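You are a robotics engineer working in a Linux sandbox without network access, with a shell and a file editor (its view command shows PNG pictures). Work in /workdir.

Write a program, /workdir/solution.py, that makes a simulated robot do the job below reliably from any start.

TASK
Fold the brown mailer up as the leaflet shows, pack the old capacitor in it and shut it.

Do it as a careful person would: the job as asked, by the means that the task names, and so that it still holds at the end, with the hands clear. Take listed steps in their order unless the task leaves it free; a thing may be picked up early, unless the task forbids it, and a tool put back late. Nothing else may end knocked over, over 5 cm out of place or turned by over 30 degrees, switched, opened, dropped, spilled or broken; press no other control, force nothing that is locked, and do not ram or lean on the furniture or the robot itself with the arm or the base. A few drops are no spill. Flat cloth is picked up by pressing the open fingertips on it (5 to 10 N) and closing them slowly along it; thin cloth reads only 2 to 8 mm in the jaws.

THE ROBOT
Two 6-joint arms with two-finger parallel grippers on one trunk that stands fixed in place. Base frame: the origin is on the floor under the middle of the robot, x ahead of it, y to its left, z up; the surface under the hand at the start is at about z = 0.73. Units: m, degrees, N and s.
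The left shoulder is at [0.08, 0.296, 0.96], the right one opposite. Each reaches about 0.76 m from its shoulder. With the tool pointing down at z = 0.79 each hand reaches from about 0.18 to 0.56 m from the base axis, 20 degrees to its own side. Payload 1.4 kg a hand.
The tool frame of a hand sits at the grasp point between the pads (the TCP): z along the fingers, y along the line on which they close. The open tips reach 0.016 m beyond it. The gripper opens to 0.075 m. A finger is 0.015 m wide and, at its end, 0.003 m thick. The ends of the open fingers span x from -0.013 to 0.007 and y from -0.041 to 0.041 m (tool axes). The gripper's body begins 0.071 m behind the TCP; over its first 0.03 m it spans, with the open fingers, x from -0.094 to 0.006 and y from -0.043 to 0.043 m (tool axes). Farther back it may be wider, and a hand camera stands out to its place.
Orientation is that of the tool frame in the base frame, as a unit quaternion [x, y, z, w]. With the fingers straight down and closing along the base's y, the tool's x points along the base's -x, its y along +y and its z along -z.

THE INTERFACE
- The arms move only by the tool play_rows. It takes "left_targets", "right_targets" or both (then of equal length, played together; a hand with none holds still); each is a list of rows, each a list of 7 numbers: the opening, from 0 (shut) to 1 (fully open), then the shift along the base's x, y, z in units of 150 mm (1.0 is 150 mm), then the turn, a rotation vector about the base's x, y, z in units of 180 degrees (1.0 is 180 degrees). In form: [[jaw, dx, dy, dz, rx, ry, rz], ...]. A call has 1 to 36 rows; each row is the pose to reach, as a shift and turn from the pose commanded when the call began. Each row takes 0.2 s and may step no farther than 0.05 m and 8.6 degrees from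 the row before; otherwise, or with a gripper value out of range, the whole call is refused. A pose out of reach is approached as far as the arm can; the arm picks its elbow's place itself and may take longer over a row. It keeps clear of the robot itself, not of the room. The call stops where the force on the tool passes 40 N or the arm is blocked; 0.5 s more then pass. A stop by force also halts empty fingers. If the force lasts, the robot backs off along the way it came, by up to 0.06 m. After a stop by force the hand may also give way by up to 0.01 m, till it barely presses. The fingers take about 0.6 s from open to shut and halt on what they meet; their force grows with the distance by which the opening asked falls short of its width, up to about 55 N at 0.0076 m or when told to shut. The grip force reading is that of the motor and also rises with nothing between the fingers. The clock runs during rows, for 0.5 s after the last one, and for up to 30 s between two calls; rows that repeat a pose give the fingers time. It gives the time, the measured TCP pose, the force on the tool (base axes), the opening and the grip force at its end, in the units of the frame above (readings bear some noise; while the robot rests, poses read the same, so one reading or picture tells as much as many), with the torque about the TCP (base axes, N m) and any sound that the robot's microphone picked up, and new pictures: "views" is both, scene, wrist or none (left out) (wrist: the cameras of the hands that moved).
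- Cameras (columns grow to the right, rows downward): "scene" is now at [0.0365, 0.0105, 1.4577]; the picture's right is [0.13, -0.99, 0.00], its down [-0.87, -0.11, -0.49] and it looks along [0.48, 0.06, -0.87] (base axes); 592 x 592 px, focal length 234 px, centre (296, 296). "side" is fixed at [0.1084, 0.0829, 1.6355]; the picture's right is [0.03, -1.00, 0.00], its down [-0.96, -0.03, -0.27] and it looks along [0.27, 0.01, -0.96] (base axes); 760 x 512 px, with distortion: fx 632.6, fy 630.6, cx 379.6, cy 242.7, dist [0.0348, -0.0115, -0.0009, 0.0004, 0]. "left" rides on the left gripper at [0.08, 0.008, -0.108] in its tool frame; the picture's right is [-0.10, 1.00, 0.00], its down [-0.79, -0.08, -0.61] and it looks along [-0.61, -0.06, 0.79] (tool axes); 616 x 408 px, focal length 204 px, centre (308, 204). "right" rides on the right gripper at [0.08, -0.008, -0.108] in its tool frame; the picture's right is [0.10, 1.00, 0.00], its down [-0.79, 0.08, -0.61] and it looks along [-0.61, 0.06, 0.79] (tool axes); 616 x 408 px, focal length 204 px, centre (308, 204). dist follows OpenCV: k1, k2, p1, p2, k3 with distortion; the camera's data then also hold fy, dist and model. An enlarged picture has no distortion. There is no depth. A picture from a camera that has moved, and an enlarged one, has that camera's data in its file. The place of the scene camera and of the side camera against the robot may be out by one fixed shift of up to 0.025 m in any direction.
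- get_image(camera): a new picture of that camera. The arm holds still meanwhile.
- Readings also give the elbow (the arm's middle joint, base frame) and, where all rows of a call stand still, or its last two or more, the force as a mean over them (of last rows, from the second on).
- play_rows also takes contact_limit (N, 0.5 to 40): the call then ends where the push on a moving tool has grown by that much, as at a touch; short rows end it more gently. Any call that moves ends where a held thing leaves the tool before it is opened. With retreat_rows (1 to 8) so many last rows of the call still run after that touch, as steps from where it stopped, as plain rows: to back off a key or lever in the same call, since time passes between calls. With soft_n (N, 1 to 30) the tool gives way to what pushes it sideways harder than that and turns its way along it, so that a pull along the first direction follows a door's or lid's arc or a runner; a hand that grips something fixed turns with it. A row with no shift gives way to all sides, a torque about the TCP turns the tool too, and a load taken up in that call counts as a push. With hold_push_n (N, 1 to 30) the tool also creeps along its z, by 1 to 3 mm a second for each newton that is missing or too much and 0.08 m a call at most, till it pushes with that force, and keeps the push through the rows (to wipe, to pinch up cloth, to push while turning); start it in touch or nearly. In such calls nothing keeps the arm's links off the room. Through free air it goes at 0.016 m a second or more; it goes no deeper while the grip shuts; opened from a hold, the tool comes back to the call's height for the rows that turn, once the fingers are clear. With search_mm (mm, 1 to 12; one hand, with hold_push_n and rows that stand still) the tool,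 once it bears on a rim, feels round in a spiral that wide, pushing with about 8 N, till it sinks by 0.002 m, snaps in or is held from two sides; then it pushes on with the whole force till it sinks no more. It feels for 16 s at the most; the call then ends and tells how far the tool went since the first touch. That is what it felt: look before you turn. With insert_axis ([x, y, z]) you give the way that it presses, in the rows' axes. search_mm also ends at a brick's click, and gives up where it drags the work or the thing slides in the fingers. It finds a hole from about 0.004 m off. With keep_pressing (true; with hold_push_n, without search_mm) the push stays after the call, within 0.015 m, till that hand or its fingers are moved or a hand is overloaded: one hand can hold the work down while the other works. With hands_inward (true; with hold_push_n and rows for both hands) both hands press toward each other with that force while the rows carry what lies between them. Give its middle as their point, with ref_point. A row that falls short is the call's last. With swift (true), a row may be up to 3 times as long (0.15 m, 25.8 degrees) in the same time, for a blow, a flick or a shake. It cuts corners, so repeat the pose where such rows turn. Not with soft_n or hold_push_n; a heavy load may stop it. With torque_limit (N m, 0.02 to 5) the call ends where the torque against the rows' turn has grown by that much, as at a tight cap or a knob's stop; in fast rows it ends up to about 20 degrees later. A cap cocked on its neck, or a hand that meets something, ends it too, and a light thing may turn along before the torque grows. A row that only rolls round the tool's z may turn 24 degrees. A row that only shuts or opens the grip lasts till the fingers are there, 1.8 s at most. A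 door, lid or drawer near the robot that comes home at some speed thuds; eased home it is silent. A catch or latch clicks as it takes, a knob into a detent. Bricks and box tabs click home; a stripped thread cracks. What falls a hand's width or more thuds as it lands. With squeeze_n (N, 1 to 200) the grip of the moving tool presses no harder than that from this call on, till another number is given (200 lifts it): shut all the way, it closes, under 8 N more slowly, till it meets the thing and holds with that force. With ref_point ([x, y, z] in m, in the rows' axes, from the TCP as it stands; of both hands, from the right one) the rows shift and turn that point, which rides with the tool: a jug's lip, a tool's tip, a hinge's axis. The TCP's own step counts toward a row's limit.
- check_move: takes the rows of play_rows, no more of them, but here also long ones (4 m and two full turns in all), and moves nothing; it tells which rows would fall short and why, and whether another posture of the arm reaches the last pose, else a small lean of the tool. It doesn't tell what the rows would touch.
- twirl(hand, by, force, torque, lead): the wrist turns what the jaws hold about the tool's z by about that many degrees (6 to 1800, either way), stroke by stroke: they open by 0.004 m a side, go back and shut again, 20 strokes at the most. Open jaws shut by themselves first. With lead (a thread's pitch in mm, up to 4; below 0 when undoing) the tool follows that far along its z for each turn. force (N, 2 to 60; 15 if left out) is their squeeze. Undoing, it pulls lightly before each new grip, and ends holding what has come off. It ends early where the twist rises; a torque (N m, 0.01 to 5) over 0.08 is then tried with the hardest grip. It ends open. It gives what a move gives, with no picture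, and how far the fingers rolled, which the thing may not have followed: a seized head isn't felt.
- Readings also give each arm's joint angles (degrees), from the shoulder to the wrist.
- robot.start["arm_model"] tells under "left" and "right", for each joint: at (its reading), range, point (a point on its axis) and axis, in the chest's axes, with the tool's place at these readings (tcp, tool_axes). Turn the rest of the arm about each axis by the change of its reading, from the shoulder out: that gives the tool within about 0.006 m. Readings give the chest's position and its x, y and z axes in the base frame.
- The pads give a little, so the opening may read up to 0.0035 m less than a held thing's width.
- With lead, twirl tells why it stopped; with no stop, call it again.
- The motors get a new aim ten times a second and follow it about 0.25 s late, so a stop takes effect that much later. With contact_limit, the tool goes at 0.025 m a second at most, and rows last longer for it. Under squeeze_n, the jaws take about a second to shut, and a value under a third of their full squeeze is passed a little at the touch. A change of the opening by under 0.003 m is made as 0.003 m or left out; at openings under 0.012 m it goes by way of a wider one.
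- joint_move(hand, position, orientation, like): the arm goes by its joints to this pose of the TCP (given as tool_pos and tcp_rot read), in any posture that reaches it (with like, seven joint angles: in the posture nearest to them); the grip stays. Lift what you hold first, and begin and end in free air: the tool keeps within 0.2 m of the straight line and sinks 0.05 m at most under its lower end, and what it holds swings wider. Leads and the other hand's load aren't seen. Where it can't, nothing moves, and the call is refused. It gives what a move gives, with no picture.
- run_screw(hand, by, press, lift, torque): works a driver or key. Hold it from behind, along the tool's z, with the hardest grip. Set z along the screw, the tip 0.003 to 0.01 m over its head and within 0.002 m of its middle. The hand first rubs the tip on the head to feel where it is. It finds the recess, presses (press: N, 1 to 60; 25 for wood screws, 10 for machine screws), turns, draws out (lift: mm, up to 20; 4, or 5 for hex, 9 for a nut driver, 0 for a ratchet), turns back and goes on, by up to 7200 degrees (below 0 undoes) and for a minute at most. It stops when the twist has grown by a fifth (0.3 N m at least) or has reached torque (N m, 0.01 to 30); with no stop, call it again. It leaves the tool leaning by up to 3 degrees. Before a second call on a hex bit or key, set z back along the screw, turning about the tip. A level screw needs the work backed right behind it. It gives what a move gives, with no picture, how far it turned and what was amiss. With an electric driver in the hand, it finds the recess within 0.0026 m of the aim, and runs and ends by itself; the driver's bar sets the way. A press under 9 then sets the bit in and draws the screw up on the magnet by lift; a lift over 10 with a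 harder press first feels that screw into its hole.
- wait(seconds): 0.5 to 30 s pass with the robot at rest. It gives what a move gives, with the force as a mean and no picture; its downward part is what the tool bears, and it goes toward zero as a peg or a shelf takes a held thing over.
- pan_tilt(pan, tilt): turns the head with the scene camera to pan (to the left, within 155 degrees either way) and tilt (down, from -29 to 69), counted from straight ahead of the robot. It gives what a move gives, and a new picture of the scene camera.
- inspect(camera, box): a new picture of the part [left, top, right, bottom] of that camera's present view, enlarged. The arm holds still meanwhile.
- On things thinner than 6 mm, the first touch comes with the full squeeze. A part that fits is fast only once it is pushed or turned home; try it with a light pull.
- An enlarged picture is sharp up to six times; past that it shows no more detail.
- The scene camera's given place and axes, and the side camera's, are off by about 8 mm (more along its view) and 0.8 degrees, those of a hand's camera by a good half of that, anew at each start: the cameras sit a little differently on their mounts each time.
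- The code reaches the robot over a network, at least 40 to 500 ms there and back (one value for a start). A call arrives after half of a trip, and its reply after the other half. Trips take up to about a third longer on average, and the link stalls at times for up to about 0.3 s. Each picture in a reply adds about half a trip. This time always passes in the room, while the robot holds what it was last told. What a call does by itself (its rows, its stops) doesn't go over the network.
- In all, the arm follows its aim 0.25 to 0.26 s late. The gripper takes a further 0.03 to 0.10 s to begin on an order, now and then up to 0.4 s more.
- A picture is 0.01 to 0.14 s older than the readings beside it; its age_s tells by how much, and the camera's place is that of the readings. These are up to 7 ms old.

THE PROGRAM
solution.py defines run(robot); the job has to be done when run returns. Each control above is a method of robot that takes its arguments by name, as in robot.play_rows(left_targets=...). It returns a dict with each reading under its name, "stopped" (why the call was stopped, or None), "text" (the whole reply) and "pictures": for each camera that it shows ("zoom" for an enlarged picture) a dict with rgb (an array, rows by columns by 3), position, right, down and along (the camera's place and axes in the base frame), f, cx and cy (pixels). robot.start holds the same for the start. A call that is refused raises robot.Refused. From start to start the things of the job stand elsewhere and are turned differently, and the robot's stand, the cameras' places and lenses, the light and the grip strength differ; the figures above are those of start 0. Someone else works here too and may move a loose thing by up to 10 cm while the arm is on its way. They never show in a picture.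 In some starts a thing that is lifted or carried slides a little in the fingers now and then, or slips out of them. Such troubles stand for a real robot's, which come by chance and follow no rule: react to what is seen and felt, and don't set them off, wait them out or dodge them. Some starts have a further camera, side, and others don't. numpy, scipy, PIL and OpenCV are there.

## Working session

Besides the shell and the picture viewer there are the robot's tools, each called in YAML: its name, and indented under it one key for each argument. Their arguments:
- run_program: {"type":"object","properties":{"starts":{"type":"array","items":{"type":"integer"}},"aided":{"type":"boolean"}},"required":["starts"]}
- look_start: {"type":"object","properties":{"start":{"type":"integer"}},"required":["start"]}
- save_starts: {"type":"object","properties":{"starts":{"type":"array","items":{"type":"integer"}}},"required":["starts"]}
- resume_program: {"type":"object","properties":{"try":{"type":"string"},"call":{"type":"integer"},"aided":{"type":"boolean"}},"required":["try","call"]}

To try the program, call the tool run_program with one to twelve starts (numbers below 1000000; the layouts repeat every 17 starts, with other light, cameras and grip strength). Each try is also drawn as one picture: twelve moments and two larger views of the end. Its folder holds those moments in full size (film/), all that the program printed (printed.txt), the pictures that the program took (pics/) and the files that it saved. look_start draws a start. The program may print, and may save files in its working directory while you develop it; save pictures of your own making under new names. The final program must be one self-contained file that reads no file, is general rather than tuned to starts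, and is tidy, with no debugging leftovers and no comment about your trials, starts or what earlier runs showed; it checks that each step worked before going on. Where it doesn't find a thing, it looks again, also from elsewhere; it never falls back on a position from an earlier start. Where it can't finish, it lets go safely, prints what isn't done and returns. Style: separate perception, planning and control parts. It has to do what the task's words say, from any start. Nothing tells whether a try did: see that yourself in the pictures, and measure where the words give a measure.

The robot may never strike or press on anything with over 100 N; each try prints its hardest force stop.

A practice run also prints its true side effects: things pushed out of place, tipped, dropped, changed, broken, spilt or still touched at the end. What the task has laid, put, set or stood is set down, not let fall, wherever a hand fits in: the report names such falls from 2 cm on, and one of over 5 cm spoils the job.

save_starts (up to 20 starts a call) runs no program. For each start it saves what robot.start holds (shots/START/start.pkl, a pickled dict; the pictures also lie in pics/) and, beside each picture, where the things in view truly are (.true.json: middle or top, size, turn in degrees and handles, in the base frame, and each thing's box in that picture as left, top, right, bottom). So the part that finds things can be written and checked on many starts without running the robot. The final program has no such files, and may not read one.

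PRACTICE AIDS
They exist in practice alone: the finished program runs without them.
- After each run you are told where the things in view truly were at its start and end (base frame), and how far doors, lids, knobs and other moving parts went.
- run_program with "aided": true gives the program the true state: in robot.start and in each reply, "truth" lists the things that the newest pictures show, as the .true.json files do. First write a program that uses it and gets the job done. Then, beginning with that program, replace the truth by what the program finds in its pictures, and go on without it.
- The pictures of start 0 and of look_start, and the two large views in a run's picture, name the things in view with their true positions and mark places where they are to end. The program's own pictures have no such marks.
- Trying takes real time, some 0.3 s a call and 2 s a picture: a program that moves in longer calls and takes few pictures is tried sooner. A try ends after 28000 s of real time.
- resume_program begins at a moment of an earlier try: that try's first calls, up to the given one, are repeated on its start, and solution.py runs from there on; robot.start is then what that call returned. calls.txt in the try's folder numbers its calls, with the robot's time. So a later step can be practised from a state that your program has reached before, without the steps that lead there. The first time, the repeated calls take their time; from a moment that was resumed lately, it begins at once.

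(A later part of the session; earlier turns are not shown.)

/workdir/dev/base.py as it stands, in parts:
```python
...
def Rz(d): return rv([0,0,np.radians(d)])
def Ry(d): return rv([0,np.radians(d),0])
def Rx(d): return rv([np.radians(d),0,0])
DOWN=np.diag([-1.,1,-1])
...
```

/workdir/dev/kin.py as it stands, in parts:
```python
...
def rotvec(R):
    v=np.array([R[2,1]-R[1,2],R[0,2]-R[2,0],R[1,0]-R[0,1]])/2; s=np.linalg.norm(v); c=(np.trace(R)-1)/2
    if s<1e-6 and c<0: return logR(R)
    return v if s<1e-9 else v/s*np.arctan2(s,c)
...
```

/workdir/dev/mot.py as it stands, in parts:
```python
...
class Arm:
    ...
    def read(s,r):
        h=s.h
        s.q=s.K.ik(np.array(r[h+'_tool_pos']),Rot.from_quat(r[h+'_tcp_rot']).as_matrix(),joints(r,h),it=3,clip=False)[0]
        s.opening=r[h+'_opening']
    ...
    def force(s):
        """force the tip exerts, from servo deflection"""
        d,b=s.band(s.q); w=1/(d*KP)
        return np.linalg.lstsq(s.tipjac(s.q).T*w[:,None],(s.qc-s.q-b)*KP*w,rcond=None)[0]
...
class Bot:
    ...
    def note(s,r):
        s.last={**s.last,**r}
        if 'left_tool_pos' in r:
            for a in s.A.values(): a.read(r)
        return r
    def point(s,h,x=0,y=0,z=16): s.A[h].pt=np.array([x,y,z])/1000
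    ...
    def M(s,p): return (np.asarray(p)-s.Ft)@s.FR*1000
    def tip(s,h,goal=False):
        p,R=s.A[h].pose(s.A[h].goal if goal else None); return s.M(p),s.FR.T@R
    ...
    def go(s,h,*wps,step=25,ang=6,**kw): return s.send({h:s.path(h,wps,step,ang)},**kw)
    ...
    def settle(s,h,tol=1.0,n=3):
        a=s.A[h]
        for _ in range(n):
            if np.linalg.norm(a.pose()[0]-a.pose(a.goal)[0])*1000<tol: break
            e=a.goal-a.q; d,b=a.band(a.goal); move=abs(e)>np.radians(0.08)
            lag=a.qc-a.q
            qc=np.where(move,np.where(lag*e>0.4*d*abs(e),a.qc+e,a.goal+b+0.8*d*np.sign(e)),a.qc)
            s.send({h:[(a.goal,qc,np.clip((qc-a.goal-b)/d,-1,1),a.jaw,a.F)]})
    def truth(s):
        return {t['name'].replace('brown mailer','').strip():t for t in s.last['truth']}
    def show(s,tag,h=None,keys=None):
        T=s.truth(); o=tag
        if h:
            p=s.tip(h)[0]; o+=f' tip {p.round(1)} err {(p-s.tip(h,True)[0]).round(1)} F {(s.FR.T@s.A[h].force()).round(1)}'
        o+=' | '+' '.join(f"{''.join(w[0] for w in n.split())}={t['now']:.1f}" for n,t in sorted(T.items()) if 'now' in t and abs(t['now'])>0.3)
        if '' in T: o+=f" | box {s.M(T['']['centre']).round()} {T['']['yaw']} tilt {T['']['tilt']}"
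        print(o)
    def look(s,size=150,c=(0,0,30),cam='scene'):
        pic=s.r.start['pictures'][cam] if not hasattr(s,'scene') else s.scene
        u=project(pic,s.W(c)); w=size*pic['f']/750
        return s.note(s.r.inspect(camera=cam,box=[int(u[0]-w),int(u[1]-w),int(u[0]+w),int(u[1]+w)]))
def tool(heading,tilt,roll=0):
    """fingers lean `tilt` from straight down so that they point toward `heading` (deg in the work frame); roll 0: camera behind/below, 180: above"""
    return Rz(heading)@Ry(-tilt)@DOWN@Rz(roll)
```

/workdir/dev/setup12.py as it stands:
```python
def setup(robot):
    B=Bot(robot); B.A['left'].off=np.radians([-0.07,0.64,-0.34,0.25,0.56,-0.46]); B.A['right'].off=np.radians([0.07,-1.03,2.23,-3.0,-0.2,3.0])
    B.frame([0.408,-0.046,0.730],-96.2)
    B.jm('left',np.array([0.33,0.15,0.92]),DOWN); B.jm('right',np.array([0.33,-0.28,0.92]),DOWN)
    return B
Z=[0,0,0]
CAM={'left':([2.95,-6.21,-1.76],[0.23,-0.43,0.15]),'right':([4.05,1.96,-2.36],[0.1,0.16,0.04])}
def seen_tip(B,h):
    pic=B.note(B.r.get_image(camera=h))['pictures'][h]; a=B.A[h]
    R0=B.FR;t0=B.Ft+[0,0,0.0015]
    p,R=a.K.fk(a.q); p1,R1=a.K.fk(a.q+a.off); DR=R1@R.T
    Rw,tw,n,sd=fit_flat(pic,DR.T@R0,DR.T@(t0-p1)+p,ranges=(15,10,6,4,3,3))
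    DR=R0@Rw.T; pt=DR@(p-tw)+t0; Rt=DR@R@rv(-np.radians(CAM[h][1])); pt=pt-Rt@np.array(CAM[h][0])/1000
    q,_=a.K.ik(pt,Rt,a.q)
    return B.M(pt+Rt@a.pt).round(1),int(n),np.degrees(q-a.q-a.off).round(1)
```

```bash
cd /workdir && cat > dev/e9.py <<'E'
up=np.array([0,0,1.])
def ang(B,*names):
    T=B.truth(); return [T[n]['now'] if n in T else np.nan for n in names]
def trial(B,h,edge,head,lean,roll,N,names,L,zs,jaw=1):
    d=Rz(head)@[1,0,0]; Rr=tool(head,lean,roll); sg=-np.sign(Rr[:,1]@d); B.point(h,0,sg*(37.5*jaw))
    e=np.array(edge,float)
    B.go(h,(e-8*d+25*up,Rr,jaw,Z))
    B.go(h,(e-8*d,),(None,None,None,-6*up),step=8); o=[B.tip(h)[0]-e]
    B.go(h,(e-4*d,None,None,N*d-(N+2)*up),(e,None,None,N*d-4*up),step=1); o.append(B.tip(h)[0]-e)
    print(f'lean {lean} N {N}',*[f'({p@d:.1f},{p[2]:.1f})' for p in o],'R',np.degrees(rotvec(B.tip(h)[1]@Rr.T)).round(1),end=' ')
    last=0
    for z in zs:
        t=np.arcsin(z/L); u=np.cos(t)*d-np.sin(t)*up
        B.go(h,(e+L*(d-u),None,None,N*u),step=1.5); a=ang(B,*names); p=B.tip(h)[0]-e-B.M(B.truth()['']['centre'])*[1,1,0]; F=B.FR.T@B.A[h].force()
        print(f'({p@d:.1f},{p[2]:.1f};{F@d:.1f},{F[2]:.1f})',np.round(a,1),end=' ')
        if sum(a)<last-0.3 or p@d>18 and sum(a)<5: break
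        last=sum(a)
    else:
        print('HELD'); B.look()
        B.go(h,(None,None,None,Z))
        B.go(h,(B.tip(h)[0]-25*d,),step=5)
    B.go(h,(e-15*d+30*up,None,None,Z)); B.show(' end')
def run(robot):
    B=setup(robot); B.A['right'].off[0]-=np.radians(0.4)
    B.go('left',([-55,5,40],tool(0,45,-90),0))
    B.go('left',([-55,5,4],),(None,None,None,[0,0,-28]),step=8)
    h='right'; S=('right outer wall','right wall top','right inner wall')
    zs=(1,2,3,4,5,6,8,10,13,16,20,25,30)
    trial(B,h,[72,-105.2,0],90,4,-90,6,('front wall',),51,zs)
    trial(B,h,[72,-105.2,0],90,4,-90,11,('front wall',),51,zs)
    B.go(h,([150,-90,60],),([220,0,40],tool(180,10,90),1,Z))
    trial(B,h,[201,0,0],180,5,90,8,S,108,(3,8,14,20,26,32,38,44,50,56,62))
E
./mk.sh dev/base.py dev/kin.py dev/flat.py dev/mot.py dev/setup12.py dev/e9.py && python3 tmp/dry.py | tail -1 | cut -c1-100
```

```text
lean 4 N 6 (-12.6,-11.9) (43.0,-1.3) R [8.4 2.  0.2] (46.8,10.6;0.0,-0.3) [0.] lean 4 N 11 (-11.3,-1
```

run_program:
  starts: [12]
  aided: true

```text
start 12: the program ran to its end; ended at 89 s after 49 calls; force stops 0; side effects: return box is still touched; picture: runs/021_start12/film.png
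truly, at the start (base frame, m): brown mailer middle [0.408, -0.046, 0.731], turned -96.0 degrees; old capacitor middle [0.505, -0.298, 0.746], turned -76.0 degrees; brown mailer inside top [0.412, -0.046, 0.733], turned -96.0 degrees; brown mailer left front ear middle [0.343, 0.076, 0.731], turned to -0.0 degrees (shut 90.0, open 0.0); brown mailer left outer wall middle [0.421, 0.073, 0.731], turned to -0.0 degrees (shut 90.0, open 0.0); brown mailer front wall middle [0.329, -0.037, 0.731], turned to 0.0 degrees (shut 90.0, open 0.0); brown mailer left wall top middle [0.424, 0.101, 0.731], turned to 0.0 degrees (shut 90.0, open 0.0); brown mailer left inner wall middle [0.427, 0.129, 0.731], turned to 0.0 degrees (shut 90.0, open 0.0); brown mailer left back ear middle [0.498, 0.059, 0.731], turned to 0.0 degrees (shut 90.0, open 0.0); brown mailer right inner wall middle [0.389, -0.221, 0.731], turned to 0.0 degrees (shut 90.0, open 0.0); brown mailer right front ear middle [0.318, -0.15, 0.731], turned to -0.0 degrees (shut 90.0, open 0.0); brown mailer right wall top middle [0.392, -0.193, 0.731], turned to 0.0 degrees (shut 90.0, open 0.0); brown mailer back wall middle [0.487, -0.054, 0.731], turned to -0.0 degrees (shut 90.0, open 0.0); brown mailer right outer wall middle [0.395, -0.164, 0.731], turned to -0.0 degrees (shut 90.0, open 0.0); brown mailer right back ear middle [0.473, -0.167, 0.731], turned to 0.0 degrees (shut 90.0, open 0.0); brown mailer left lid wing middle [0.577, 0.037, 0.731], turned to 0.0 degrees (shut 90.0, open 0.0)
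truly, at the end (base frame, m): brown mailer middle [0.415, -0.045, 0.731], turned -93.0 degrees; old capacitor middle [0.505, -0.298, 0.746], turned -76.0 degrees; brown mailer inside top [0.419, -0.045, 0.733], turned -93.0 degrees; brown mailer right inner wall middle [0.405, -0.219, 0.743], turned to -1.2 degrees (shut 90.0, open 0.0); brown mailer left outer wall middle [0.421, 0.074, 0.732], turned to 0.2 degrees (shut 90.0, open 0.0); brown mailer right wall top middle [0.407, -0.193, 0.733], turned to 20.1 degrees (shut 90.0, open 0.0); brown mailer right outer wall middle [0.408, -0.164, 0.732], turned to 0.7 degrees (shut 90.0, open 0.0); brown mailer left wall top middle [0.423, 0.103, 0.732], turned to -0.0 degrees (shut 90.0, open 0.0); brown mailer left back ear middle [0.499, 0.064, 0.732], turned to 0.0 degrees (shut 90.0, open 0.0); brown mailer left front ear middle [0.343, 0.072, 0.732], turned to 0.0 degrees (shut 90.0, open 0.0); brown mailer back wall middle [0.494, -0.049, 0.732], turned to 0.0 degrees (shut 90.0, open 0.0); brown mailer right front ear middle [0.331, -0.154, 0.732], turned to 0.0 degrees (shut 90.0, open 0.0); brown mailer front wall middle [0.336, -0.041, 0.731], turned to 0.0 degrees (shut 90.0, open 0.0); brown mailer left inner wall middle [0.424, 0.131, 0.732], turned to -0.0 degrees (shut 90.0, open 0.0); brown mailer right back ear middle [0.487, -0.162, 0.732], turned to 0.0 degrees (shut 90.0, open 0.0); brown mailer left lid wing middle [0.579, 0.047, 0.732], turned to 0.0 degrees (shut 90.0, open 0.0)
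truly, parts that move: brown mailer left front ear turns from 90 (shut) to 0 (open) degrees: -0 at the start, -0 to -0 on the way, 0 at the end; brown mailer left outer wall turns from 90 (shut) to 0 (open) degrees: -0 at the start, -0 to 0.2 on the way, 0.2 at the end; brown mailer front wall turns from 90 (shut) to 0 (open) degrees: 0 at the start, 0 to 8.9 on the way, 0 at the end; brown mailer left wall top turns from 90 (shut) to 0 (open) degrees: 0 at the start, 0 to 0 on the way, -0 at the end; brown mailer left inner wall turns from 90 (shut) to 0 (open) degrees: 0 at the start, 0 to 0 on the way, -0 at the end; brown mailer left back ear turns from 90 (shut) to 0 (open) degrees: 0 at the start, 0 to 0 on the way, 0 at the end; brown mailer right inner wall turns from 90 (shut) to 0 (open) degrees: 0 at the start, -1.2 to 14.9 on the way, -1.2 at the end; brown mailer right front ear turns from 90 (shut) to 0 (open) degrees: -0 at the start, -0 to -0 on the way, 0 at the end
lean 4 N 6 (-9.0,-1.5) (5.2,-1.5) R [ 1.3 -0.1  0.3] (5.6,0.8;5.4,2.0) [2.3] (5.7,1.7;5.5,2.7) [3.2] (5.6,1.6;5.5,3.4) [3.2] (5.6,1.7;5.4,3.9) [3.3] (5.8,1.9;5.3,4.3) [3.4] (5.8,2.2;5.3,4.6) [3.8] (6.2,3.6;5.2,4.7) [5.3] (6.3,4.3;5.1,5.4) [6.2] (5.7,6.3;4.9,5.9) [8.3] (37.7,18.1;0.5,2.8) [0.]  end |  | box [-0.  1.  1.] -96.0 tilt 0
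lean 4 N 11 (-6.9,-1.5) (9.2,-1.6) R [2.  0.1 0.3] (9.0,0.5;8.5,3.3) [1.8] (9.0,0.5;8.4,4.6) [1.9] (9.1,0.6;8.4,5.0) [2.] (9.3,0.7;8.3,5.4) [2.1] (9.4,0.9;8.3,5.5) [2.2] (9.6,1.7;8.1,5.5) [3.2] (9.9,2.4;8.2,5.7) [4.1] (9.0,4.1;8.0,5.7) [5.8] (9.7,5.7;7.9,5.7) [7.4] (10.2,7.1;7.5,6.3) [8.9] (61.7,24.0;0.2,2.6) [0.]  end |  | box [-2.  7.  1.] -93.0 tilt 0
lean 5 N 8 (-7.4,-2.6) (1.9,-2.2) R [-0.1  0.4  0.1] (0.1,1.2;7.7,3.8) [ 1.8 -0.  -0. ] (0.3,5.4;7.7,3.9) [2.6 1.5 1.2] (0.8,11.3;7.7,3.9) [2.8 4.5 4.2] (2.2,17.8;7.5,3.5) [3.7 7.2 6.7] (3.7,22.3;7.4,3.5) [4.1 9.2 8.8] (6.4,28.8;7.1,2.9) [ 4.7 12.4 11.9] (8.8,33.8;6.9,2.5) [ 5.7 14.3 13.8] (11.9,39.4;6.5,2.6) [ 7.  17.6 14.7] (19.8,44.9;5.4,2.5) [ 2.7 34.4 14.9] (29.4,50.8;4.0,2.0) [ 1.4 47.5 14.9] (49.7,54.3;0.4,3.8) [ 0.7 20.1 -1.2]  end | riw=-1.2 row=0.7 rwt=20.1 | box [-2.  7.  1.] -93.0 tilt 0
```

```bash
cd /workdir
cat > dev/e8.py <<'E'
up=np.array([0,0,1.])
def grip_R(head,lean,beta,flip):
    """head: direction from flap edge to the hinge; lean>0 fingers point to the hinge; beta: tilt along the hinge"""
    return Rz(head)@Ry(-lean)@Rx(beta)@DOWN@Rz(90*flip)
def lean_of(B,h,d):
    y=B.tip(h)[1][:,1]; y=y*np.sign(y@d); return np.degrees(np.arcsin(y[2]))
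def curl(B,h,hinge,head,L,beta,flip,top=40,bias=1.0,P=20):
    d=Rz(head)@[1,0,0]; e=np.array(hinge,float); R=lambda a:grip_R(head,a,beta,flip)
    sg=np.sign(R(0)[:,1]@d); cx=0 if beta==0 else 6 if R(0)[2,0]<0 else -7
    w=L+14; B.point(h,cx,sg*(w/2+1.5)); p=e+(7+1.5)*d+3*up; l0=2.6-bias
    B.go(h,(p+30*up,R(l0),w/75,Z)); B.go(h,(p+6*up,),step=6); B.settle(h); B.show(f'hover {lean_of(B,h,d):.1f}',h)
    B.go(h,(p-2*up,),(None,None,None,-P*up),step=8); B.show(f'down {lean_of(B,h,d):.1f}',h)
    p=B.tip(h)[0]
    for w in (L+10,L+6,L+2,L-1):
        B.point(h,cx,sg*(w/2+1.5)); B.go(h,(p+max(0,L+7-w)*-d,None,w/75)); B.show(f'sq {B.A[h].opening} {lean_of(B,h,d):.1f}',h)
    p=B.tip(h)[0]
    for a in range(-4,-top-1,-6):
        B.go(h,(p,R(a)),ang=2); B.show(f'{a} {B.A[h].opening} {lean_of(B,h,d):.1f}',h)
    B.look()
    B.go(h,(p,R(-top+20)),ang=3); B.show(f'back {lean_of(B,h,d):.1f}',h)
    B.point(h,cx,sg*(w/2+8)); B.go(h,(p+6*d,None,(w+13)/75),(None,None,None,Z)); B.show('open',h)
    B.go(h,(p+45*up,)); B.show('off',h)
def run(robot):
    B=setup(robot); B.A['right'].off[0]-=np.radians(0.4)
    h='right'
    curl(B,h,[151,0,0],180,50,-20,1)
    curl(B,h,[90,75,0],180,50,-30,1)
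E
./mk.sh dev/base.py dev/kin.py dev/flat.py dev/mot.py dev/setup12.py dev/e8.py && python3 tmp/dry.py | tail -3
```

```text
dry ok
```

run_program:
  starts: [12]
  aided: true

```text
start 12: the program ran to its end; ended at 70 s after 41 calls; force stops 0; side effects: none; picture: runs/022_start12/film.png
truly, at the start (base frame, m): brown mailer middle [0.408, -0.046, 0.731], turned -96.0 degrees; old capacitor middle [0.505, -0.298, 0.746], turned -76.0 degrees; brown mailer inside top [0.412, -0.046, 0.733], turned -96.0 degrees; brown mailer left front ear middle [0.343, 0.076, 0.731], turned to -0.0 degrees (shut 90.0, open 0.0); brown mailer left outer wall middle [0.421, 0.073, 0.731], turned to -0.0 degrees (shut 90.0, open 0.0); brown mailer front wall middle [0.329, -0.037, 0.731], turned to 0.0 degrees (shut 90.0, open 0.0); brown mailer left wall top middle [0.424, 0.101, 0.731], turned to 0.0 degrees (shut 90.0, open 0.0); brown mailer left inner wall middle [0.427, 0.129, 0.731], turned to 0.0 degrees (shut 90.0, open 0.0); brown mailer left back ear middle [0.498, 0.059, 0.731], turned to 0.0 degrees (shut 90.0, open 0.0); brown mailer right inner wall middle [0.389, -0.221, 0.731], turned to 0.0 degrees (shut 90.0, open 0.0); brown mailer right front ear middle [0.318, -0.15, 0.731], turned to -0.0 degrees (shut 90.0, open 0.0); brown mailer right wall top middle [0.392, -0.193, 0.731], turned to 0.0 degrees (shut 90.0, open 0.0); brown mailer back wall middle [0.487, -0.054, 0.731], turned to -0.0 degrees (shut 90.0, open 0.0); brown mailer right outer wall middle [0.395, -0.164, 0.731], turned to -0.0 degrees (shut 90.0, open 0.0); brown mailer right back ear middle [0.473, -0.167, 0.731], turned to 0.0 degrees (shut 90.0, open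 0.0); brown mailer left lid wing middle [0.577, 0.037, 0.731], turned to 0.0 degrees (shut 90.0, open 0.0)
truly, at the end (base frame, m): brown mailer middle [0.408, -0.045, 0.732], turned -96.0 degrees; old capacitor middle [0.505, -0.298, 0.746], turned -76.0 degrees; brown mailer inside top [0.412, -0.046, 0.733], turned -96.0 degrees; brown mailer right back ear middle [0.473, -0.165, 0.74], turned to 20.1 degrees (shut 90.0, open 0.0); brown mailer right outer wall middle [0.395, -0.164, 0.732], turned to 0.1 degrees (shut 90.0, open 0.0); brown mailer right wall top middle [0.392, -0.192, 0.732], turned to 0.2 degrees (shut 90.0, open 0.0); brown mailer right inner wall middle [0.388, -0.219, 0.739], turned to 16.1 degrees (shut 90.0, open 0.0); brown mailer right lid wing middle [0.554, -0.163, 0.732], turned to 0.1 degrees (shut 90.0, open 0.0); brown mailer back wall middle [0.487, -0.054, 0.732], turned to 0.0 degrees (shut 90.0, open 0.0); brown mailer right front ear middle [0.318, -0.149, 0.732], turned to -0.0 degrees (shut 90.0, open 0.0); brown mailer lid middle [0.564, -0.063, 0.732], turned to 0.0 degrees (shut 90.0, open 0.0); brown mailer front wall middle [0.329, -0.037, 0.732], turned to 0.0 degrees (shut 90.0, open 0.0); brown mailer tuck flap middle [0.638, -0.071, 0.732], turned to -0.0 degrees (shut 90.0, open 0.0); brown mailer left front ear middle [0.343, 0.076, 0.732], turned to 0.0 degrees (shut 90.0, open 0.0); brown mailer left inner wall middle [0.428, 0.13, 0.732], turned to -0.0 degrees (shut 90.0, open 0.0); brown mailer left wall top middle [0.424, 0.102, 0.732], turned to -0.0 degrees (shut 90.0, open 0.0)
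truly, parts that move: brown mailer left front ear turns from 90 (shut) to 0 (open) degrees: -0 at the start, -0 to -0 on the way, 0 at the end; brown mailer left outer wall turns from 90 (shut) to 0 (open) degrees: -0 at the start, -0 to -0 on the way, 0 at the end; brown mailer front wall turns from 90 (shut) to 0 (open) degrees: 0 at the start, 0 to 0 on the way, 0 at the end; brown mailer left wall top turns from 90 (shut) to 0 (open) degrees: 0 at the start, 0 to 0 on the way, -0 at the end; brown mailer left inner wall turns from 90 (shut) to 0 (open) degrees: 0 at the start, 0 to 0 on the way, -0 at the end; brown mailer left back ear turns from 90 (shut) to 0 (open) degrees: 0 at the start, 0 to 0 on the way, 0 at the end; brown mailer right inner wall turns from 90 (shut) to 0 (open) degrees: 0 at the start, 0 to 37.1 on the way, 16.1 at the end; brown mailer right front ear turns from 90 (shut) to 0 (open) degrees: -0 at the start, -0 to -0 on the way, -0 at the end
.1 | box [0. 0. 2.] -96.0 tilt 0
-40 0.0489 -39.0 tip [147.5  -2.9  -0. ] err [-5.6  4.   2.3] F [  0.6   0.2 -20.2] | riw=37.1 rwt=7.1 | box [0. 0. 2.] -96.0 tilt 0
back -19.3 tip [151.2  -3.7  -0.7] err [-1.9  3.3  1.7] F [ -0.1   0.1 -20.6] | riw=22.7 rwt=0.4 | box [0. 0. 2.] -96.0 tilt 0
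open tip [150.3  -2.7   0.9] err [3.1 4.3 3.3] F [-0.7 -1.  -0.3] | riw=16.1 | box [0. 0. 2.] -96.0 tilt 0
off tip [154.7  -7.9  43.8] err [ 1.6 -0.9  1.2] F [-0.4 -0.3  2. ] | riw=16.1 | box [0. 0. 2.] -96.0 tilt 0
hover 1.8 tip [79.2 77.3 10.9] err [-2.3  2.3  1.9] F [ 1.  -1.1  3.1] | riw=16.1 | box [0. 0. 2.] -96.0 tilt 0
down 0.8 tip [85.4 69.9 -4.2] err [ 3.9 -5.1 -5.2] F [ -0.7   0.9 -22.7] | riw=16.1 | box [0. 0. 2.] -96.0 tilt 0
sq 0.0603 1.0 tip [86.3 69.3 -4.8] err [ 0.9 -0.7 -0.7] F [ -1.6   2.5 -26.2] | riw=16.1 | box [0. 0. 2.] -96.0 tilt 0
sq 0.0577 1.1 tip [86.8 69.8 -4.3] err [ 0.4 -0.2 -0.2] F [ -0.7   1.2 -23.2] | riw=16.1 | box [0. 0. 2.] -96.0 tilt 0
sq 0.0533 1.5 tip [91.2 69.2 -4.3] err [ 0.8 -0.8 -0.2] F [  0.3  -0.7 -17.8] | riw=16.1 | box [0. 0. 2.] -96.0 tilt 0
sq 0.0511 1.4 tip [93.8 69.1 -4.2] err [ 0.4 -0.8 -0.1] F [  0.2  -0.6 -17.8] | riw=16.1 | box [0. 0. 2.] -96.0 tilt 0
-4 0.051 -3.1 tip [90.7 70.3 -3. ] err [-3.1  1.2  1.2] F [  0.6   0.3 -20.7] | rbe=5.0 riw=16.1 | box [0. 0. 2.] -96.0 tilt 0
-10 0.0508 -9.2 tip [90.3 71.1 -2.4] err [-3.5  2.   1.9] F [  0.5   0.1 -19.9] | rbe=11.6 riw=16.1 | box [0. 0. 2.] -96.0 tilt 0
-16 0.0505 -15.0 tip [89.1 71.4 -2. ] err [-4.7  2.3  2.3] F [  0.4   0.1 -19.6] | rbe=18.4 riw=16.1 | box [-1. -0.  2.] -96.0 tilt 0
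-22 0.0502 -21.3 tip [88.7 72.4 -1.4] err [-5.1  3.3  2.9] F [  0.3   0.3 -20.1] | rbe=25.1 riw=16.1 | box [-1. -0.  2.] -96.0 tilt 0
-28 0.0499 -27.0 tip [88.  73.7 -0.9] err [-5.8  4.6  3.3] F [  0.2  -0.2 -19.3] | rbe=31.4 riw=16.1 | box [-1. -0.  2.] -96.0 tilt 0
-34 0.0495 -32.9 tip [86.7 74.2 -0.7] err [-7.1  5.1  3.6] F [  0.3  -0.1 -19.7] | rbe=37.9 riw=16.1 | box [-1. -0.  2.] -96.0 tilt 0
-40 0.0491 -39.0 tip [85.7 74.5 -0.6] err [-8.1  5.4  3.7] F [  0.6   0.1 -20.3] | rbe=44.4 riw=16.1 | box [-1. -0.  2.] -96.0 tilt 0
back -19.4 tip [91.4 72.4 -1.5] err [-2.4  3.3  2.7] F [  0.    0.4 -21.6] | rbe=22.9 riw=16.1 | box [-1. -0.  2.] -96.0 tilt 0
open tip [88.6 76.3  1.5] err [0.8 7.2 5.7] F [-0.2 -1.5 -0.5] | rbe=20.1 riw=16.1 | box [-1. -0.  2.] -96.0 tilt 0
off tip [93.8 68.3 40.4] err [ 0.  -0.8 -0.3] F [-0.2  0.1  0.3] | rbe=20.1 riw=16.1 | box [-1. -0.  2.] -96.0 tilt 0
```

```bash
cd /workdir
cp dev/e8.py dev/curl0.py
python3 - <<'E'
s=open('/workdir/dev/curl0.py').read()
s=s[:s.index('def curl')]+'''
def ang(B,*names):
    T=B.truth(); return [T[n]['now'] if n in T else np.nan for n in names]
def fold(B,h,name,hinge,head,L,beta,flip,tops,bias=1.0,P=20):
    d=Rz(head)@[1,0,0]; e=np.array(hinge,float); R=lambda a:grip_R(head,a,beta,flip); A=B.A[h]
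    sg=np.sign(R(0)[:,1]@d); cx=0 if beta==0 else 6 if R(0)[2,0]<0 else -7
    def width(w): B.point(h,cx,sg*(w/2+1.5))
    def say(t): print(f'{t}: w {A.opening*1000:.1f} lean {lean_of(B,h,d):.1f} f2 {(B.tip(h)[0]-e-B.M(B.truth()[""]["centre"]))@d:.1f} ang',ang(B,*name))
    w=L+14; width(w); p=e+(7+1.5)*d+3*up; l0=2.6-bias
    B.go(h,(p+30*up,R(l0),w/75,Z),(p+6*up,),step=10)
    B.go(h,(p-2*up,),(None,None,None,-P*up),step=8)
    p=e+3*d+1*up
    for w in (L+8,L+2,L-1):
        width(w); B.go(h,(p+max(0,w-L-2)*d,None,w/75))
    say('sq')
    for k,top in enumerate(tops):
        if k:
            B.go(h,(p,None,0),(p,),(p,),(p,),(p,),(p,),squeeze_n=10); width(A.opening*1000); say(' shut')
        B.go(h,(p,R(-abs(top))),ang=3); width(A.opening*1000); say(f' top {top}')
        if top<0: B.note(B.r.wait(seconds=25)); say(' waited')
        w=A.opening*1000
        B.go(h,(p,R(min(0,-abs(top)+22))),ang=3)
        w=min(L+6,w+25); width(w); B.go(h,(p,None,w/75),(p,R(0)),ang=3,squeeze_n=200); say('   rest')
    B.note(B.r.wait(seconds=25)); say(' waited'); B.look()
    B.go(h,(None,None,None,Z),(p+70*up,)); B.show('off')
def run(robot):
    B=setup(robot); B.A['right'].off[0]-=np.radians(0.4)
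    h='right'
    fold(B,h,['right back ear'],[90,75,0],180,50,-30,1,(40,40,5,20,40,-40))
'''
open('/workdir/dev/e8.py','w').write(s)
E
./mk.sh dev/base.py dev/kin.py dev/flat.py dev/mot.py dev/setup12.py dev/e8.py && python3 tmp/dry.py | tail -1
```

```text
dry ok
```

run_program:
  starts: [12]
  aided: true

```text
start 12: the program ran to its end; ended at 143 s after 34 calls; force stops 0; side effects: none; picture: runs/023_start12/film.png
truly, at the start (base frame, m): brown mailer middle [0.408, -0.046, 0.731], turned -96.0 degrees; old capacitor middle [0.505, -0.298, 0.746], turned -76.0 degrees; brown mailer inside top [0.412, -0.046, 0.733], turned -96.0 degrees; brown mailer left front ear middle [0.343, 0.076, 0.731], turned to -0.0 degrees (shut 90.0, open 0.0); brown mailer left outer wall middle [0.421, 0.073, 0.731], turned to -0.0 degrees (shut 90.0, open 0.0); brown mailer front wall middle [0.329, -0.037, 0.731], turned to 0.0 degrees (shut 90.0, open 0.0); brown mailer left wall top middle [0.424, 0.101, 0.731], turned to 0.0 degrees (shut 90.0, open 0.0); brown mailer left inner wall middle [0.427, 0.129, 0.731], turned to 0.0 degrees (shut 90.0, open 0.0); brown mailer left back ear middle [0.498, 0.059, 0.731], turned to 0.0 degrees (shut 90.0, open 0.0); brown mailer right inner wall middle [0.389, -0.221, 0.731], turned to 0.0 degrees (shut 90.0, open 0.0); brown mailer right front ear middle [0.318, -0.15, 0.731], turned to -0.0 degrees (shut 90.0, open 0.0); brown mailer right wall top middle [0.392, -0.193, 0.731], turned to 0.0 degrees (shut 90.0, open 0.0); brown mailer back wall middle [0.487, -0.054, 0.731], turned to -0.0 degrees (shut 90.0, open 0.0); brown mailer right outer wall middle [0.395, -0.164, 0.731], turned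 to -0.0 degrees (shut 90.0, open 0.0); brown mailer right back ear middle [0.473, -0.167, 0.731], turned to 0.0 degrees (shut 90.0, open 0.0); brown mailer left lid wing middle [0.577, 0.037, 0.731], turned to 0.0 degrees (shut 90.0, open 0.0)
truly, at the end (base frame, m): brown mailer middle [0.408, -0.046, 0.732], turned -97.0 degrees; old capacitor middle [0.505, -0.298, 0.746], turned -76.0 degrees; brown mailer inside top [0.412, -0.046, 0.733], turned -97.0 degrees; brown mailer right back ear middle [0.472, -0.167, 0.736], turned to 9.8 degrees (shut 90.0, open 0.0); brown mailer right outer wall middle [0.394, -0.164, 0.732], turned to 0.0 degrees (shut 90.0, open 0.0); brown mailer right wall top middle [0.391, -0.193, 0.732], turned to -0.0 degrees (shut 90.0, open 0.0); brown mailer right lid wing middle [0.554, -0.164, 0.732], turned to 0.1 degrees (shut 90.0, open 0.0); brown mailer right inner wall middle [0.387, -0.221, 0.732], turned to -0.0 degrees (shut 90.0, open 0.0); brown mailer back wall middle [0.487, -0.055, 0.732], turned to 0.0 degrees (shut 90.0, open 0.0); brown mailer lid middle [0.564, -0.064, 0.732], turned to 0.0 degrees (shut 90.0, open 0.0); brown mailer right front ear middle [0.317, -0.149, 0.732], turned to 0.0 degrees (shut 90.0, open 0.0); brown mailer front wall middle [0.329, -0.037, 0.732], turned to -0.0 degrees (shut 90.0, open 0.0); brown mailer tuck flap middle [0.638, -0.073, 0.732], turned to -0.0 degrees (shut 90.0, open 0.0); brown mailer left front ear middle [0.343, 0.076, 0.732], turned to -0.0 degrees (shut 90.0, open 0.0); brown mailer left inner wall middle [0.428, 0.129, 0.732], turned to -0.0 degrees (shut 90.0, open 0.0); brown mailer left wall top middle [0.425, 0.101, 0.732], turned to 0.0 degrees (shut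 90.0, open 0.0)
truly, parts that move: brown mailer left front ear turns from 90 (shut) to 0 (open) degrees: -0 at the start, -0 to -0 on the way, -0 at the end; brown mailer left outer wall turns from 90 (shut) to 0 (open) degrees: -0 at the start, -0 to -0 on the way, -0 at the end; brown mailer front wall turns from 90 (shut) to 0 (open) degrees: 0 at the start, 0 to 0 on the way, -0 at the end; brown mailer left wall top turns from 90 (shut) to 0 (open) degrees: 0 at the start, 0 to 0 on the way, 0 at the end; brown mailer left inner wall turns from 90 (shut) to 0 (open) degrees: 0 at the start, 0 to 0 on the way, -0 at the end; brown mailer left back ear turns from 90 (shut) to 0 (open) degrees: 0 at the start, 0 to 0 on the way, 0 at the end; brown mailer right inner wall turns from 90 (shut) to 0 (open) degrees: 0 at the start, 0 to 0 on the way, -0 at the end; brown mailer right front ear turns from 90 (shut) to 0 (open) degrees: -0 at the start, -0 to -0 on the way, 0 at the end
sq: w 51.1 lean 0.9 f2 -1.1 ang [0.6]
 top 40: w 49.1 lean -39.4 f2 3.9 ang [44.8]
   rest: w 56.4 lean -1.0 f2 -3.1 ang [19.8]
 shut: w 46.8 lean -0.2 f2 -4.4 ang [20.0]
 top 40: w 44.3 lean -39.7 f2 1.4 ang [61.9]
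   rest: w 56.2 lean -1.9 f2 -6.3 ang [11.8]
 shut: w 46.9 lean -0.7 f2 -5.7 ang [10.3]
 top 5: w 46.8 lean -5.9 f2 -3.3 ang [15.7]
   rest: w 55.7 lean -2.0 f2 -6.0 ang [8.1]
 shut: w 46.1 lean -0.8 f2 -7.3 ang [6.7]
 top 20: w 45.8 lean -21.3 f2 -1.9 ang [27.8]
   rest: w 55.7 lean -2.1 f2 -6.8 ang [0.0]
 shut: w 45.7 lean -0.7 f2 -7.0 ang [0.0]
 top 40: w 0.0 lean -36.8 f2 -2.0 ang [0.0]
   rest: w 24.9 lean -2.3 f2 -6.4 ang [0.0]
 shut: w 0.0 lean -0.8 f2 -14.7 ang [-0.0]
 top -40: w 0.0 lean -42.1 f2 -8.1 ang [-0.0]
 waited: w 0.0 lean -42.2 f2 -8.0 ang [-0.0]
   rest: w 24.7 lean -3.7 f2 -13.8 ang [-0.0]
 waited: w 24.8 lean -3.1 f2 -12.7 ang [-0.0]
off | rbe=9.8 | box [0. 0. 2.] -97.0 tilt 0
```

```bash
cd /workdir && python3 - <<'E'
s=open('/workdir/dev/e8.py').read()
s=s[:s.index('def fold')]+'''
def fold(B,h,name,hinge,head,L,beta,flip,tops,bias=1.0,P=20,gap=8):
    d=Rz(head)@[1,0,0]; e=np.array(hinge,float); R=lambda a:grip_R(head,a,beta,flip); A=B.A[h]
    sg=np.sign(R(0)[:,1]@d); cx=0 if beta==0 else 6 if R(0)[2,0]<0 else -7
    def width(w): B.point(h,cx,sg*(w/2+1.5))
    def say(t): print(f'{t}: w {A.opening*1000:.1f} lean {lean_of(B,h,d):.1f} f2 {(B.tip(h)[0]-e-B.M(B.truth()[""]["centre"]))@d:.1f} ang',ang(B,*name))
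    w=L+gap+10; width(w); p=e+(gap+4)*d+3*up; l0=2.6-bias
    B.go(h,(p+30*up,R(l0),w/75,Z),(p+6*up,),step=10)
    for k,top in enumerate(tops):
        B.go(h,(p-2*up,),(None,None,None,-P*up),step=8)
        if k==0:
            w=L+gap; width(w); B.go(h,(p,None,w/75))
        B.go(h,(p,None,0),(p,),(p,),(p,),(p,),(p,),squeeze_n=9); width(A.opening*1000); B.go(h,(p,)); say(' shut')
        B.go(h,(p,R(-abs(top))),ang=3); width(A.opening*1000); say(f' top {top}')
        if top<0: B.note(B.r.wait(seconds=25)); say(' waited')
        w=A.opening*1000
        B.go(h,(p,R(min(0,-abs(top)+15))),ang=3)
        w=min(L+gap+10,w+25); width(w); B.go(h,(p,None,w/75),(p,),(p,),(p,None,None,Z),(p+4*up,),(p+4*up,R(0)),ang=3); say('   rest')
    B.note(B.r.wait(seconds=25)); say(' waited'); B.look()
    B.go(h,(p+70*up,)); B.show('off')
def run(robot):
    B=setup(robot); B.A['right'].off[0]-=np.radians(0.4)
    h='right'
    fold(B,h,['right back ear'],[90,75,0],180,50,-30,1,(40,40,40,40,-40))
'''
open('/workdir/dev/e8.py','w').write(s)
E
./mk.sh dev/base.py dev/kin.py dev/flat.py dev/mot.py dev/setup12.py dev/e8.py && python3 tmp/dry.py | tail -1
```

```text
dry ok
```

run_program:
  starts: [12]
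  aided: true

```text
start 12: the program ran to its end; ended at 164 s after 38 calls; force stops 0; side effects: none; picture: runs/024_start12/film.png
truly, at the start (base frame, m): brown mailer middle [0.408, -0.046, 0.731], turned -96.0 degrees; old capacitor middle [0.505, -0.298, 0.746], turned -76.0 degrees; brown mailer inside top [0.412, -0.046, 0.733], turned -96.0 degrees; brown mailer left front ear middle [0.343, 0.076, 0.731], turned to -0.0 degrees (shut 90.0, open 0.0); brown mailer left outer wall middle [0.421, 0.073, 0.731], turned to -0.0 degrees (shut 90.0, open 0.0); brown mailer front wall middle [0.329, -0.037, 0.731], turned to 0.0 degrees (shut 90.0, open 0.0); brown mailer left wall top middle [0.424, 0.101, 0.731], turned to 0.0 degrees (shut 90.0, open 0.0); brown mailer left inner wall middle [0.427, 0.129, 0.731], turned to 0.0 degrees (shut 90.0, open 0.0); brown mailer left back ear middle [0.498, 0.059, 0.731], turned to 0.0 degrees (shut 90.0, open 0.0); brown mailer right inner wall middle [0.389, -0.221, 0.731], turned to 0.0 degrees (shut 90.0, open 0.0); brown mailer right front ear middle [0.318, -0.15, 0.731], turned to -0.0 degrees (shut 90.0, open 0.0); brown mailer right wall top middle [0.392, -0.193, 0.731], turned to 0.0 degrees (shut 90.0, open 0.0); brown mailer back wall middle [0.487, -0.054, 0.731], turned to -0.0 degrees (shut 90.0, open 0.0); brown mailer right outer wall middle [0.395, -0.164, 0.731], turned to -0.0 degrees (shut 90.0, open 0.0); brown mailer right back ear middle [0.473, -0.167, 0.731], turned to 0.0 degrees (shut 90.0, open 0.0); brown mailer left lid wing middle [0.577, 0.037, 0.731], turned to 0.0 degrees (shut 90.0, open 0.0)
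truly, at the end (base frame, m): brown mailer middle [0.408, -0.041, 0.732], turned -96.0 degrees; old capacitor middle [0.505, -0.298, 0.746], turned -76.0 degrees; brown mailer inside top [0.412, -0.042, 0.733], turned -96.0 degrees; brown mailer right back ear middle [0.475, -0.146, 0.754], turned to 72.5 degrees (shut 90.0, open 0.0); brown mailer right outer wall middle [0.395, -0.16, 0.732], turned to 0.0 degrees (shut 90.0, open 0.0); brown mailer right wall top middle [0.392, -0.188, 0.732], turned to -0.0 degrees (shut 90.0, open 0.0); brown mailer right lid wing middle [0.555, -0.158, 0.732], turned to 0.3 degrees (shut 90.0, open 0.0); brown mailer back wall middle [0.487, -0.05, 0.732], turned to 0.1 degrees (shut 90.0, open 0.0); brown mailer right inner wall middle [0.389, -0.217, 0.732], turned to -0.0 degrees (shut 90.0, open 0.0); brown mailer lid middle [0.564, -0.058, 0.732], turned to 0.1 degrees (shut 90.0, open 0.0); brown mailer right front ear middle [0.318, -0.146, 0.732], turned to 0.0 degrees (shut 90.0, open 0.0); brown mailer front wall middle [0.329, -0.033, 0.732], turned to -0.0 degrees (shut 90.0, open 0.0); brown mailer tuck flap middle [0.638, -0.066, 0.732], turned to -0.0 degrees (shut 90.0, open 0.0); brown mailer left front ear middle [0.342, 0.08, 0.732], turned to -0.0 degrees (shut 90.0, open 0.0); brown mailer left inner wall middle [0.426, 0.134, 0.732], turned to -0.0 degrees (shut 90.0, open 0.0); brown mailer left back ear middle [0.498, 0.063, 0.732], turned to 0.0 degrees (shut 90.0, open 0.0)
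truly, parts that move: brown mailer left front ear turns from 90 (shut) to 0 (open) degrees: -0 at the start, -0 to -0 on the way, -0 at the end; brown mailer left outer wall turns from 90 (shut) to 0 (open) degrees: -0 at the start, -0 to -0 on the way, 0 at the end; brown mailer front wall turns from 90 (shut) to 0 (open) degrees: 0 at the start, 0 to 0 on the way, -0 at the end; brown mailer left wall top turns from 90 (shut) to 0 (open) degrees: 0 at the start, 0 to 0 on the way, -0 at the end; brown mailer left inner wall turns from 90 (shut) to 0 (open) degrees: 0 at the start, 0 to 0 on the way, -0 at the end; brown mailer left back ear turns from 90 (shut) to 0 (open) degrees: 0 at the start, 0 to 0 on the way, 0 at the end; brown mailer right inner wall turns from 90 (shut) to 0 (open) degrees: 0 at the start, 0 to 0 on the way, -0 at the end; brown mailer right front ear turns from 90 (shut) to 0 (open) degrees: -0 at the start, -0 to -0 on the way, 0 at the end
 shut: w 59.6 lean 0.5 f2 7.4 ang [0.6]
 top 40: w 45.4 lean -40.3 f2 0.1 ang [43.0]
   rest: w 68.3 lean 0.1 f2 8.7 ang [10.7]
 shut: w 55.6 lean -0.9 f2 5.1 ang [12.3]
 top 40: w 45.2 lean -40.3 f2 1.1 ang [53.4]
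   rest: w 68.0 lean 0.4 f2 8.0 ang [21.8]
 shut: w 50.2 lean -1.2 f2 3.4 ang [24.3]
 top 40: w 43.3 lean -39.8 f2 2.0 ang [65.4]
   rest: w 68.2 lean -0.2 f2 7.0 ang [28.8]
 shut: w 44.0 lean -1.4 f2 1.5 ang [33.6]
 top 40: w 39.4 lean -39.8 f2 2.0 ang [74.6]
   rest: w 64.0 lean 0.2 f2 6.3 ang [37.5]
 shut: w 22.2 lean 0.0 f2 10.8 ang [68.4]
 top -40: w 4.5 lean -35.6 f2 3.6 ang [120.8]
 waited: w 3.2 lean -35.4 f2 4.3 ang [122.5]
   rest: w 28.7 lean -0.2 f2 7.1 ang [72.5]
 waited: w 28.7 lean -0.1 f2 6.3 ang [72.5]
off | rbe=72.5 | box [-5. -1.  2.] -96.0 tilt 0
```

```bash
cd /workdir
python3 - <<'E'
s=open('/workdir/dev/e8.py').read()
s=s[:s.index('def run')]
s=s.replace("-abs(top)+15","-abs(top)+24").replace("    B.note(B.r.wait(seconds=25)); say(' waited'); B.look()\n","")
open('/workdir/dev/curl1.py','w').write(s)
open('/workdir/dev/e8.py','w').write('''
def run(robot):
    B=setup(robot); B.A['right'].off[0]-=np.radians(0.4)
    h='right'; N=['right back ear']
    fold(B,h,N,[90,75,0],180,50,-30,1,(45,))
    B.go('left',([-50,20,40],tool(0,45,-90),0)); B.go('left',([-50,20,4],),(None,None,None,[0,0,-18]),step=8)
    e=np.array([90,75,1.5]); d=np.array([-1,0,0.]); B.point(h,6,0)
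    def at(a,r=36):
        t=np.radians(a); u=np.cos(t)*d-np.sin(t)*up; v=np.sin(t)*d+np.cos(t)*up
        return e-r*u-4.5*v, grip_R(180,np.clip(130-a,15,40),-25,1)
    B.go(h,([160,75,60],at(10)[1],0),([152,75,4],),at(14),step=10)
    lo=14
    for a in (60,90,110,130,150,165,165):
        B.go(h,*[at(b) for b in np.linspace(lo,a,8)],step=5); A=ang(B,*N)
        lo=0.667*(a-14)-18
        B.go(h,*[at(b) for b in np.linspace(a,lo,12)],step=2); print(a,A,ang(B,*N))
    B.note(B.r.wait(seconds=25)); B.show('wait'); B.look()
''')
E
./mk.sh dev/base.py dev/kin.py dev/flat.py dev/mot.py dev/setup12.py dev/curl1.py dev/e8.py && python3 tmp/dry.py | tail -1
```

```text
dry ok
```

run_program:
  starts: [12]
  aided: true

```text
start 12: the program crashed; ended at 97 s after 24 calls; force stops 0; side effects: return box is still touched; return box right back ear is still touched; picture: runs/025_start12/film.png
truly, at the start (base frame, m): brown mailer middle [0.408, -0.046, 0.731], turned -96.0 degrees; old capacitor middle [0.505, -0.298, 0.746], turned -76.0 degrees; brown mailer inside top [0.412, -0.046, 0.733], turned -96.0 degrees; brown mailer left front ear middle [0.343, 0.076, 0.731], turned to -0.0 degrees (shut 90.0, open 0.0); brown mailer left outer wall middle [0.421, 0.073, 0.731], turned to -0.0 degrees (shut 90.0, open 0.0); brown mailer front wall middle [0.329, -0.037, 0.731], turned to 0.0 degrees (shut 90.0, open 0.0); brown mailer left wall top middle [0.424, 0.101, 0.731], turned to 0.0 degrees (shut 90.0, open 0.0); brown mailer left inner wall middle [0.427, 0.129, 0.731], turned to 0.0 degrees (shut 90.0, open 0.0); brown mailer left back ear middle [0.498, 0.059, 0.731], turned to 0.0 degrees (shut 90.0, open 0.0); brown mailer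 right inner wall middle [0.389, -0.221, 0.731], turned to 0.0 degrees (shut 90.0, open 0.0); brown mailer right front ear middle [0.318, -0.15, 0.731], turned to -0.0 degrees (shut 90.0, open 0.0); brown mailer right wall top middle [0.392, -0.193, 0.731], turned to 0.0 degrees (shut 90.0, open 0.0); brown mailer back wall middle [0.487, -0.054, 0.731], turned to -0.0 degrees (shut 90.0, open 0.0); brown mailer right outer wall middle [0.395, -0.164, 0.731], turned to -0.0 degrees (shut 90.0, open 0.0); brown mailer right back ear middle [0.473, -0.167, 0.731], turned to 0.0 degrees (shut 90.0, open 0.0); brown mailer left lid wing middle [0.577, 0.037, 0.731], turned to 0.0 degrees (shut 90.0, open 0.0)
truly, at the end (base frame, m): brown mailer middle [0.408, -0.041, 0.732], turned -96.0 degrees; old capacitor middle [0.505, -0.298, 0.746], turned -76.0 degrees; brown mailer inside top [0.412, -0.042, 0.733], turned -96.0 degrees; brown mailer right back ear middle [0.476, -0.142, 0.755], turned to 81.9 degrees (shut 90.0, open 0.0); brown mailer left outer wall middle [0.421, 0.077, 0.732], turned to 0.0 degrees (shut 90.0, open 0.0); brown mailer back wall middle [0.488, -0.05, 0.732], turned to -0.0 degrees (shut 90.0, open 0.0); brown mailer left back ear middle [0.498, 0.063, 0.732], turned to 0.0 degrees (shut 90.0, open 0.0); brown mailer left wall top middle [0.424, 0.106, 0.732], turned to -0.0 degrees (shut 90.0, open 0.0); brown mailer right outer wall middle [0.396, -0.16, 0.732], turned to 0.0 degrees (shut 90.0, open 0.0); brown mailer right lid wing middle [0.555, -0.158, 0.732], turned to 0.1 degrees (shut 90.0, open 0.0); brown mailer right wall top middle [0.393, -0.188, 0.732], turned to -0.0 degrees (shut 90.0, open 0.0); brown mailer front wall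 middle [0.33, -0.033, 0.732], turned to 0.0 degrees (shut 90.0, open 0.0); brown mailer left front ear middle [0.343, 0.08, 0.732], turned to 0.0 degrees (shut 90.0, open 0.0); brown mailer right inner wall middle [0.39, -0.216, 0.732], turned to -0.0 degrees (shut 90.0, open 0.0); brown mailer left inner wall middle [0.427, 0.134, 0.732], turned to -0.0 degrees (shut 90.0, open 0.0); brown mailer left lid wing middle [0.577, 0.042, 0.732], turned to 0.0 degrees (shut 90.0, open 0.0)
truly, parts that move: brown mailer left front ear turns from 90 (shut) to 0 (open) degrees: -0 at the start, -0 to -0 on the way, 0 at the end; brown mailer left outer wall turns from 90 (shut) to 0 (open) degrees: -0 at the start, -0 to -0 on the way, 0 at the end; brown mailer front wall turns from 90 (shut) to 0 (open) degrees: 0 at the start, 0 to 0 on the way, 0 at the end; brown mailer left wall top turns from 90 (shut) to 0 (open) degrees: 0 at the start, 0 to 0 on the way, -0 at the end; brown mailer left inner wall turns from 90 (shut) to 0 (open) degrees: 0 at the start, 0 to 0 on the way, -0 at the end; brown mailer left back ear turns from 90 (shut) to 0 (open) degrees: 0 at the start, 0 to 0 on the way, 0 at the end; brown mailer right inner wall turns from 90 (shut) to 0 (open) degrees: 0 at the start, 0 to 0 on the way, -0 at the end; brown mailer right front ear turns from 90 (shut) to 0 (open) degrees: -0 at the start, -0 to -0 on the way, 0 at the end
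 shut: w 59.7 lean 0.7 f2 7.3 ang [0.5]
 top 45: w 45.3 lean -45.4 f2 0.7 ang [48.0]
   rest: w 68.3 lean -0.1 f2 6.8 ang [9.2]
off | rbe=9.2 | box [-5. -1.  2.] -96.0 tilt 0
60 [45.0] [20.0]
90 [62.2] [34.4]
110 [84.8] [45.1]
130 [102.0] [50.2]
  NOTE stopped in row 29 (right hand): the held thing left the tool; the commanded pose is now the measured one ['stopped in row 29 (right hand): the held thing left the tool; the commanded pose is now the measured one']
Traceback (most recent call last):
  File "solution.py", line 319, in run
    B.go(h,*[at(b) for b in np.linspace(a,lo,12)],step=2); print(a,A,ang(B,*N))
    ~~~~^^^^^^^^^^^^^^^^^^^^^^^^^^^^^^^^^^^^^^^^^^^^^^^^^
  File "solution.py", line 235, in go
    def go(s,h,*wps,step=25,ang=6,**kw): return s.send({h:s.path(h,wps,step,ang)},**kw)
                                                ~~~~~~^^^^^^^^^^^^^^^^^^^^^^^^^^^^^^^^^
  File "solution.py", line 221, in send
    if r['stopped'] or any('out of reach' in l for l in extra): raise RuntimeError('stopped')
                                                                ^^^^^^^^^^^^^^^^^^^^^^^^^^^^^
RuntimeError: stopped
```

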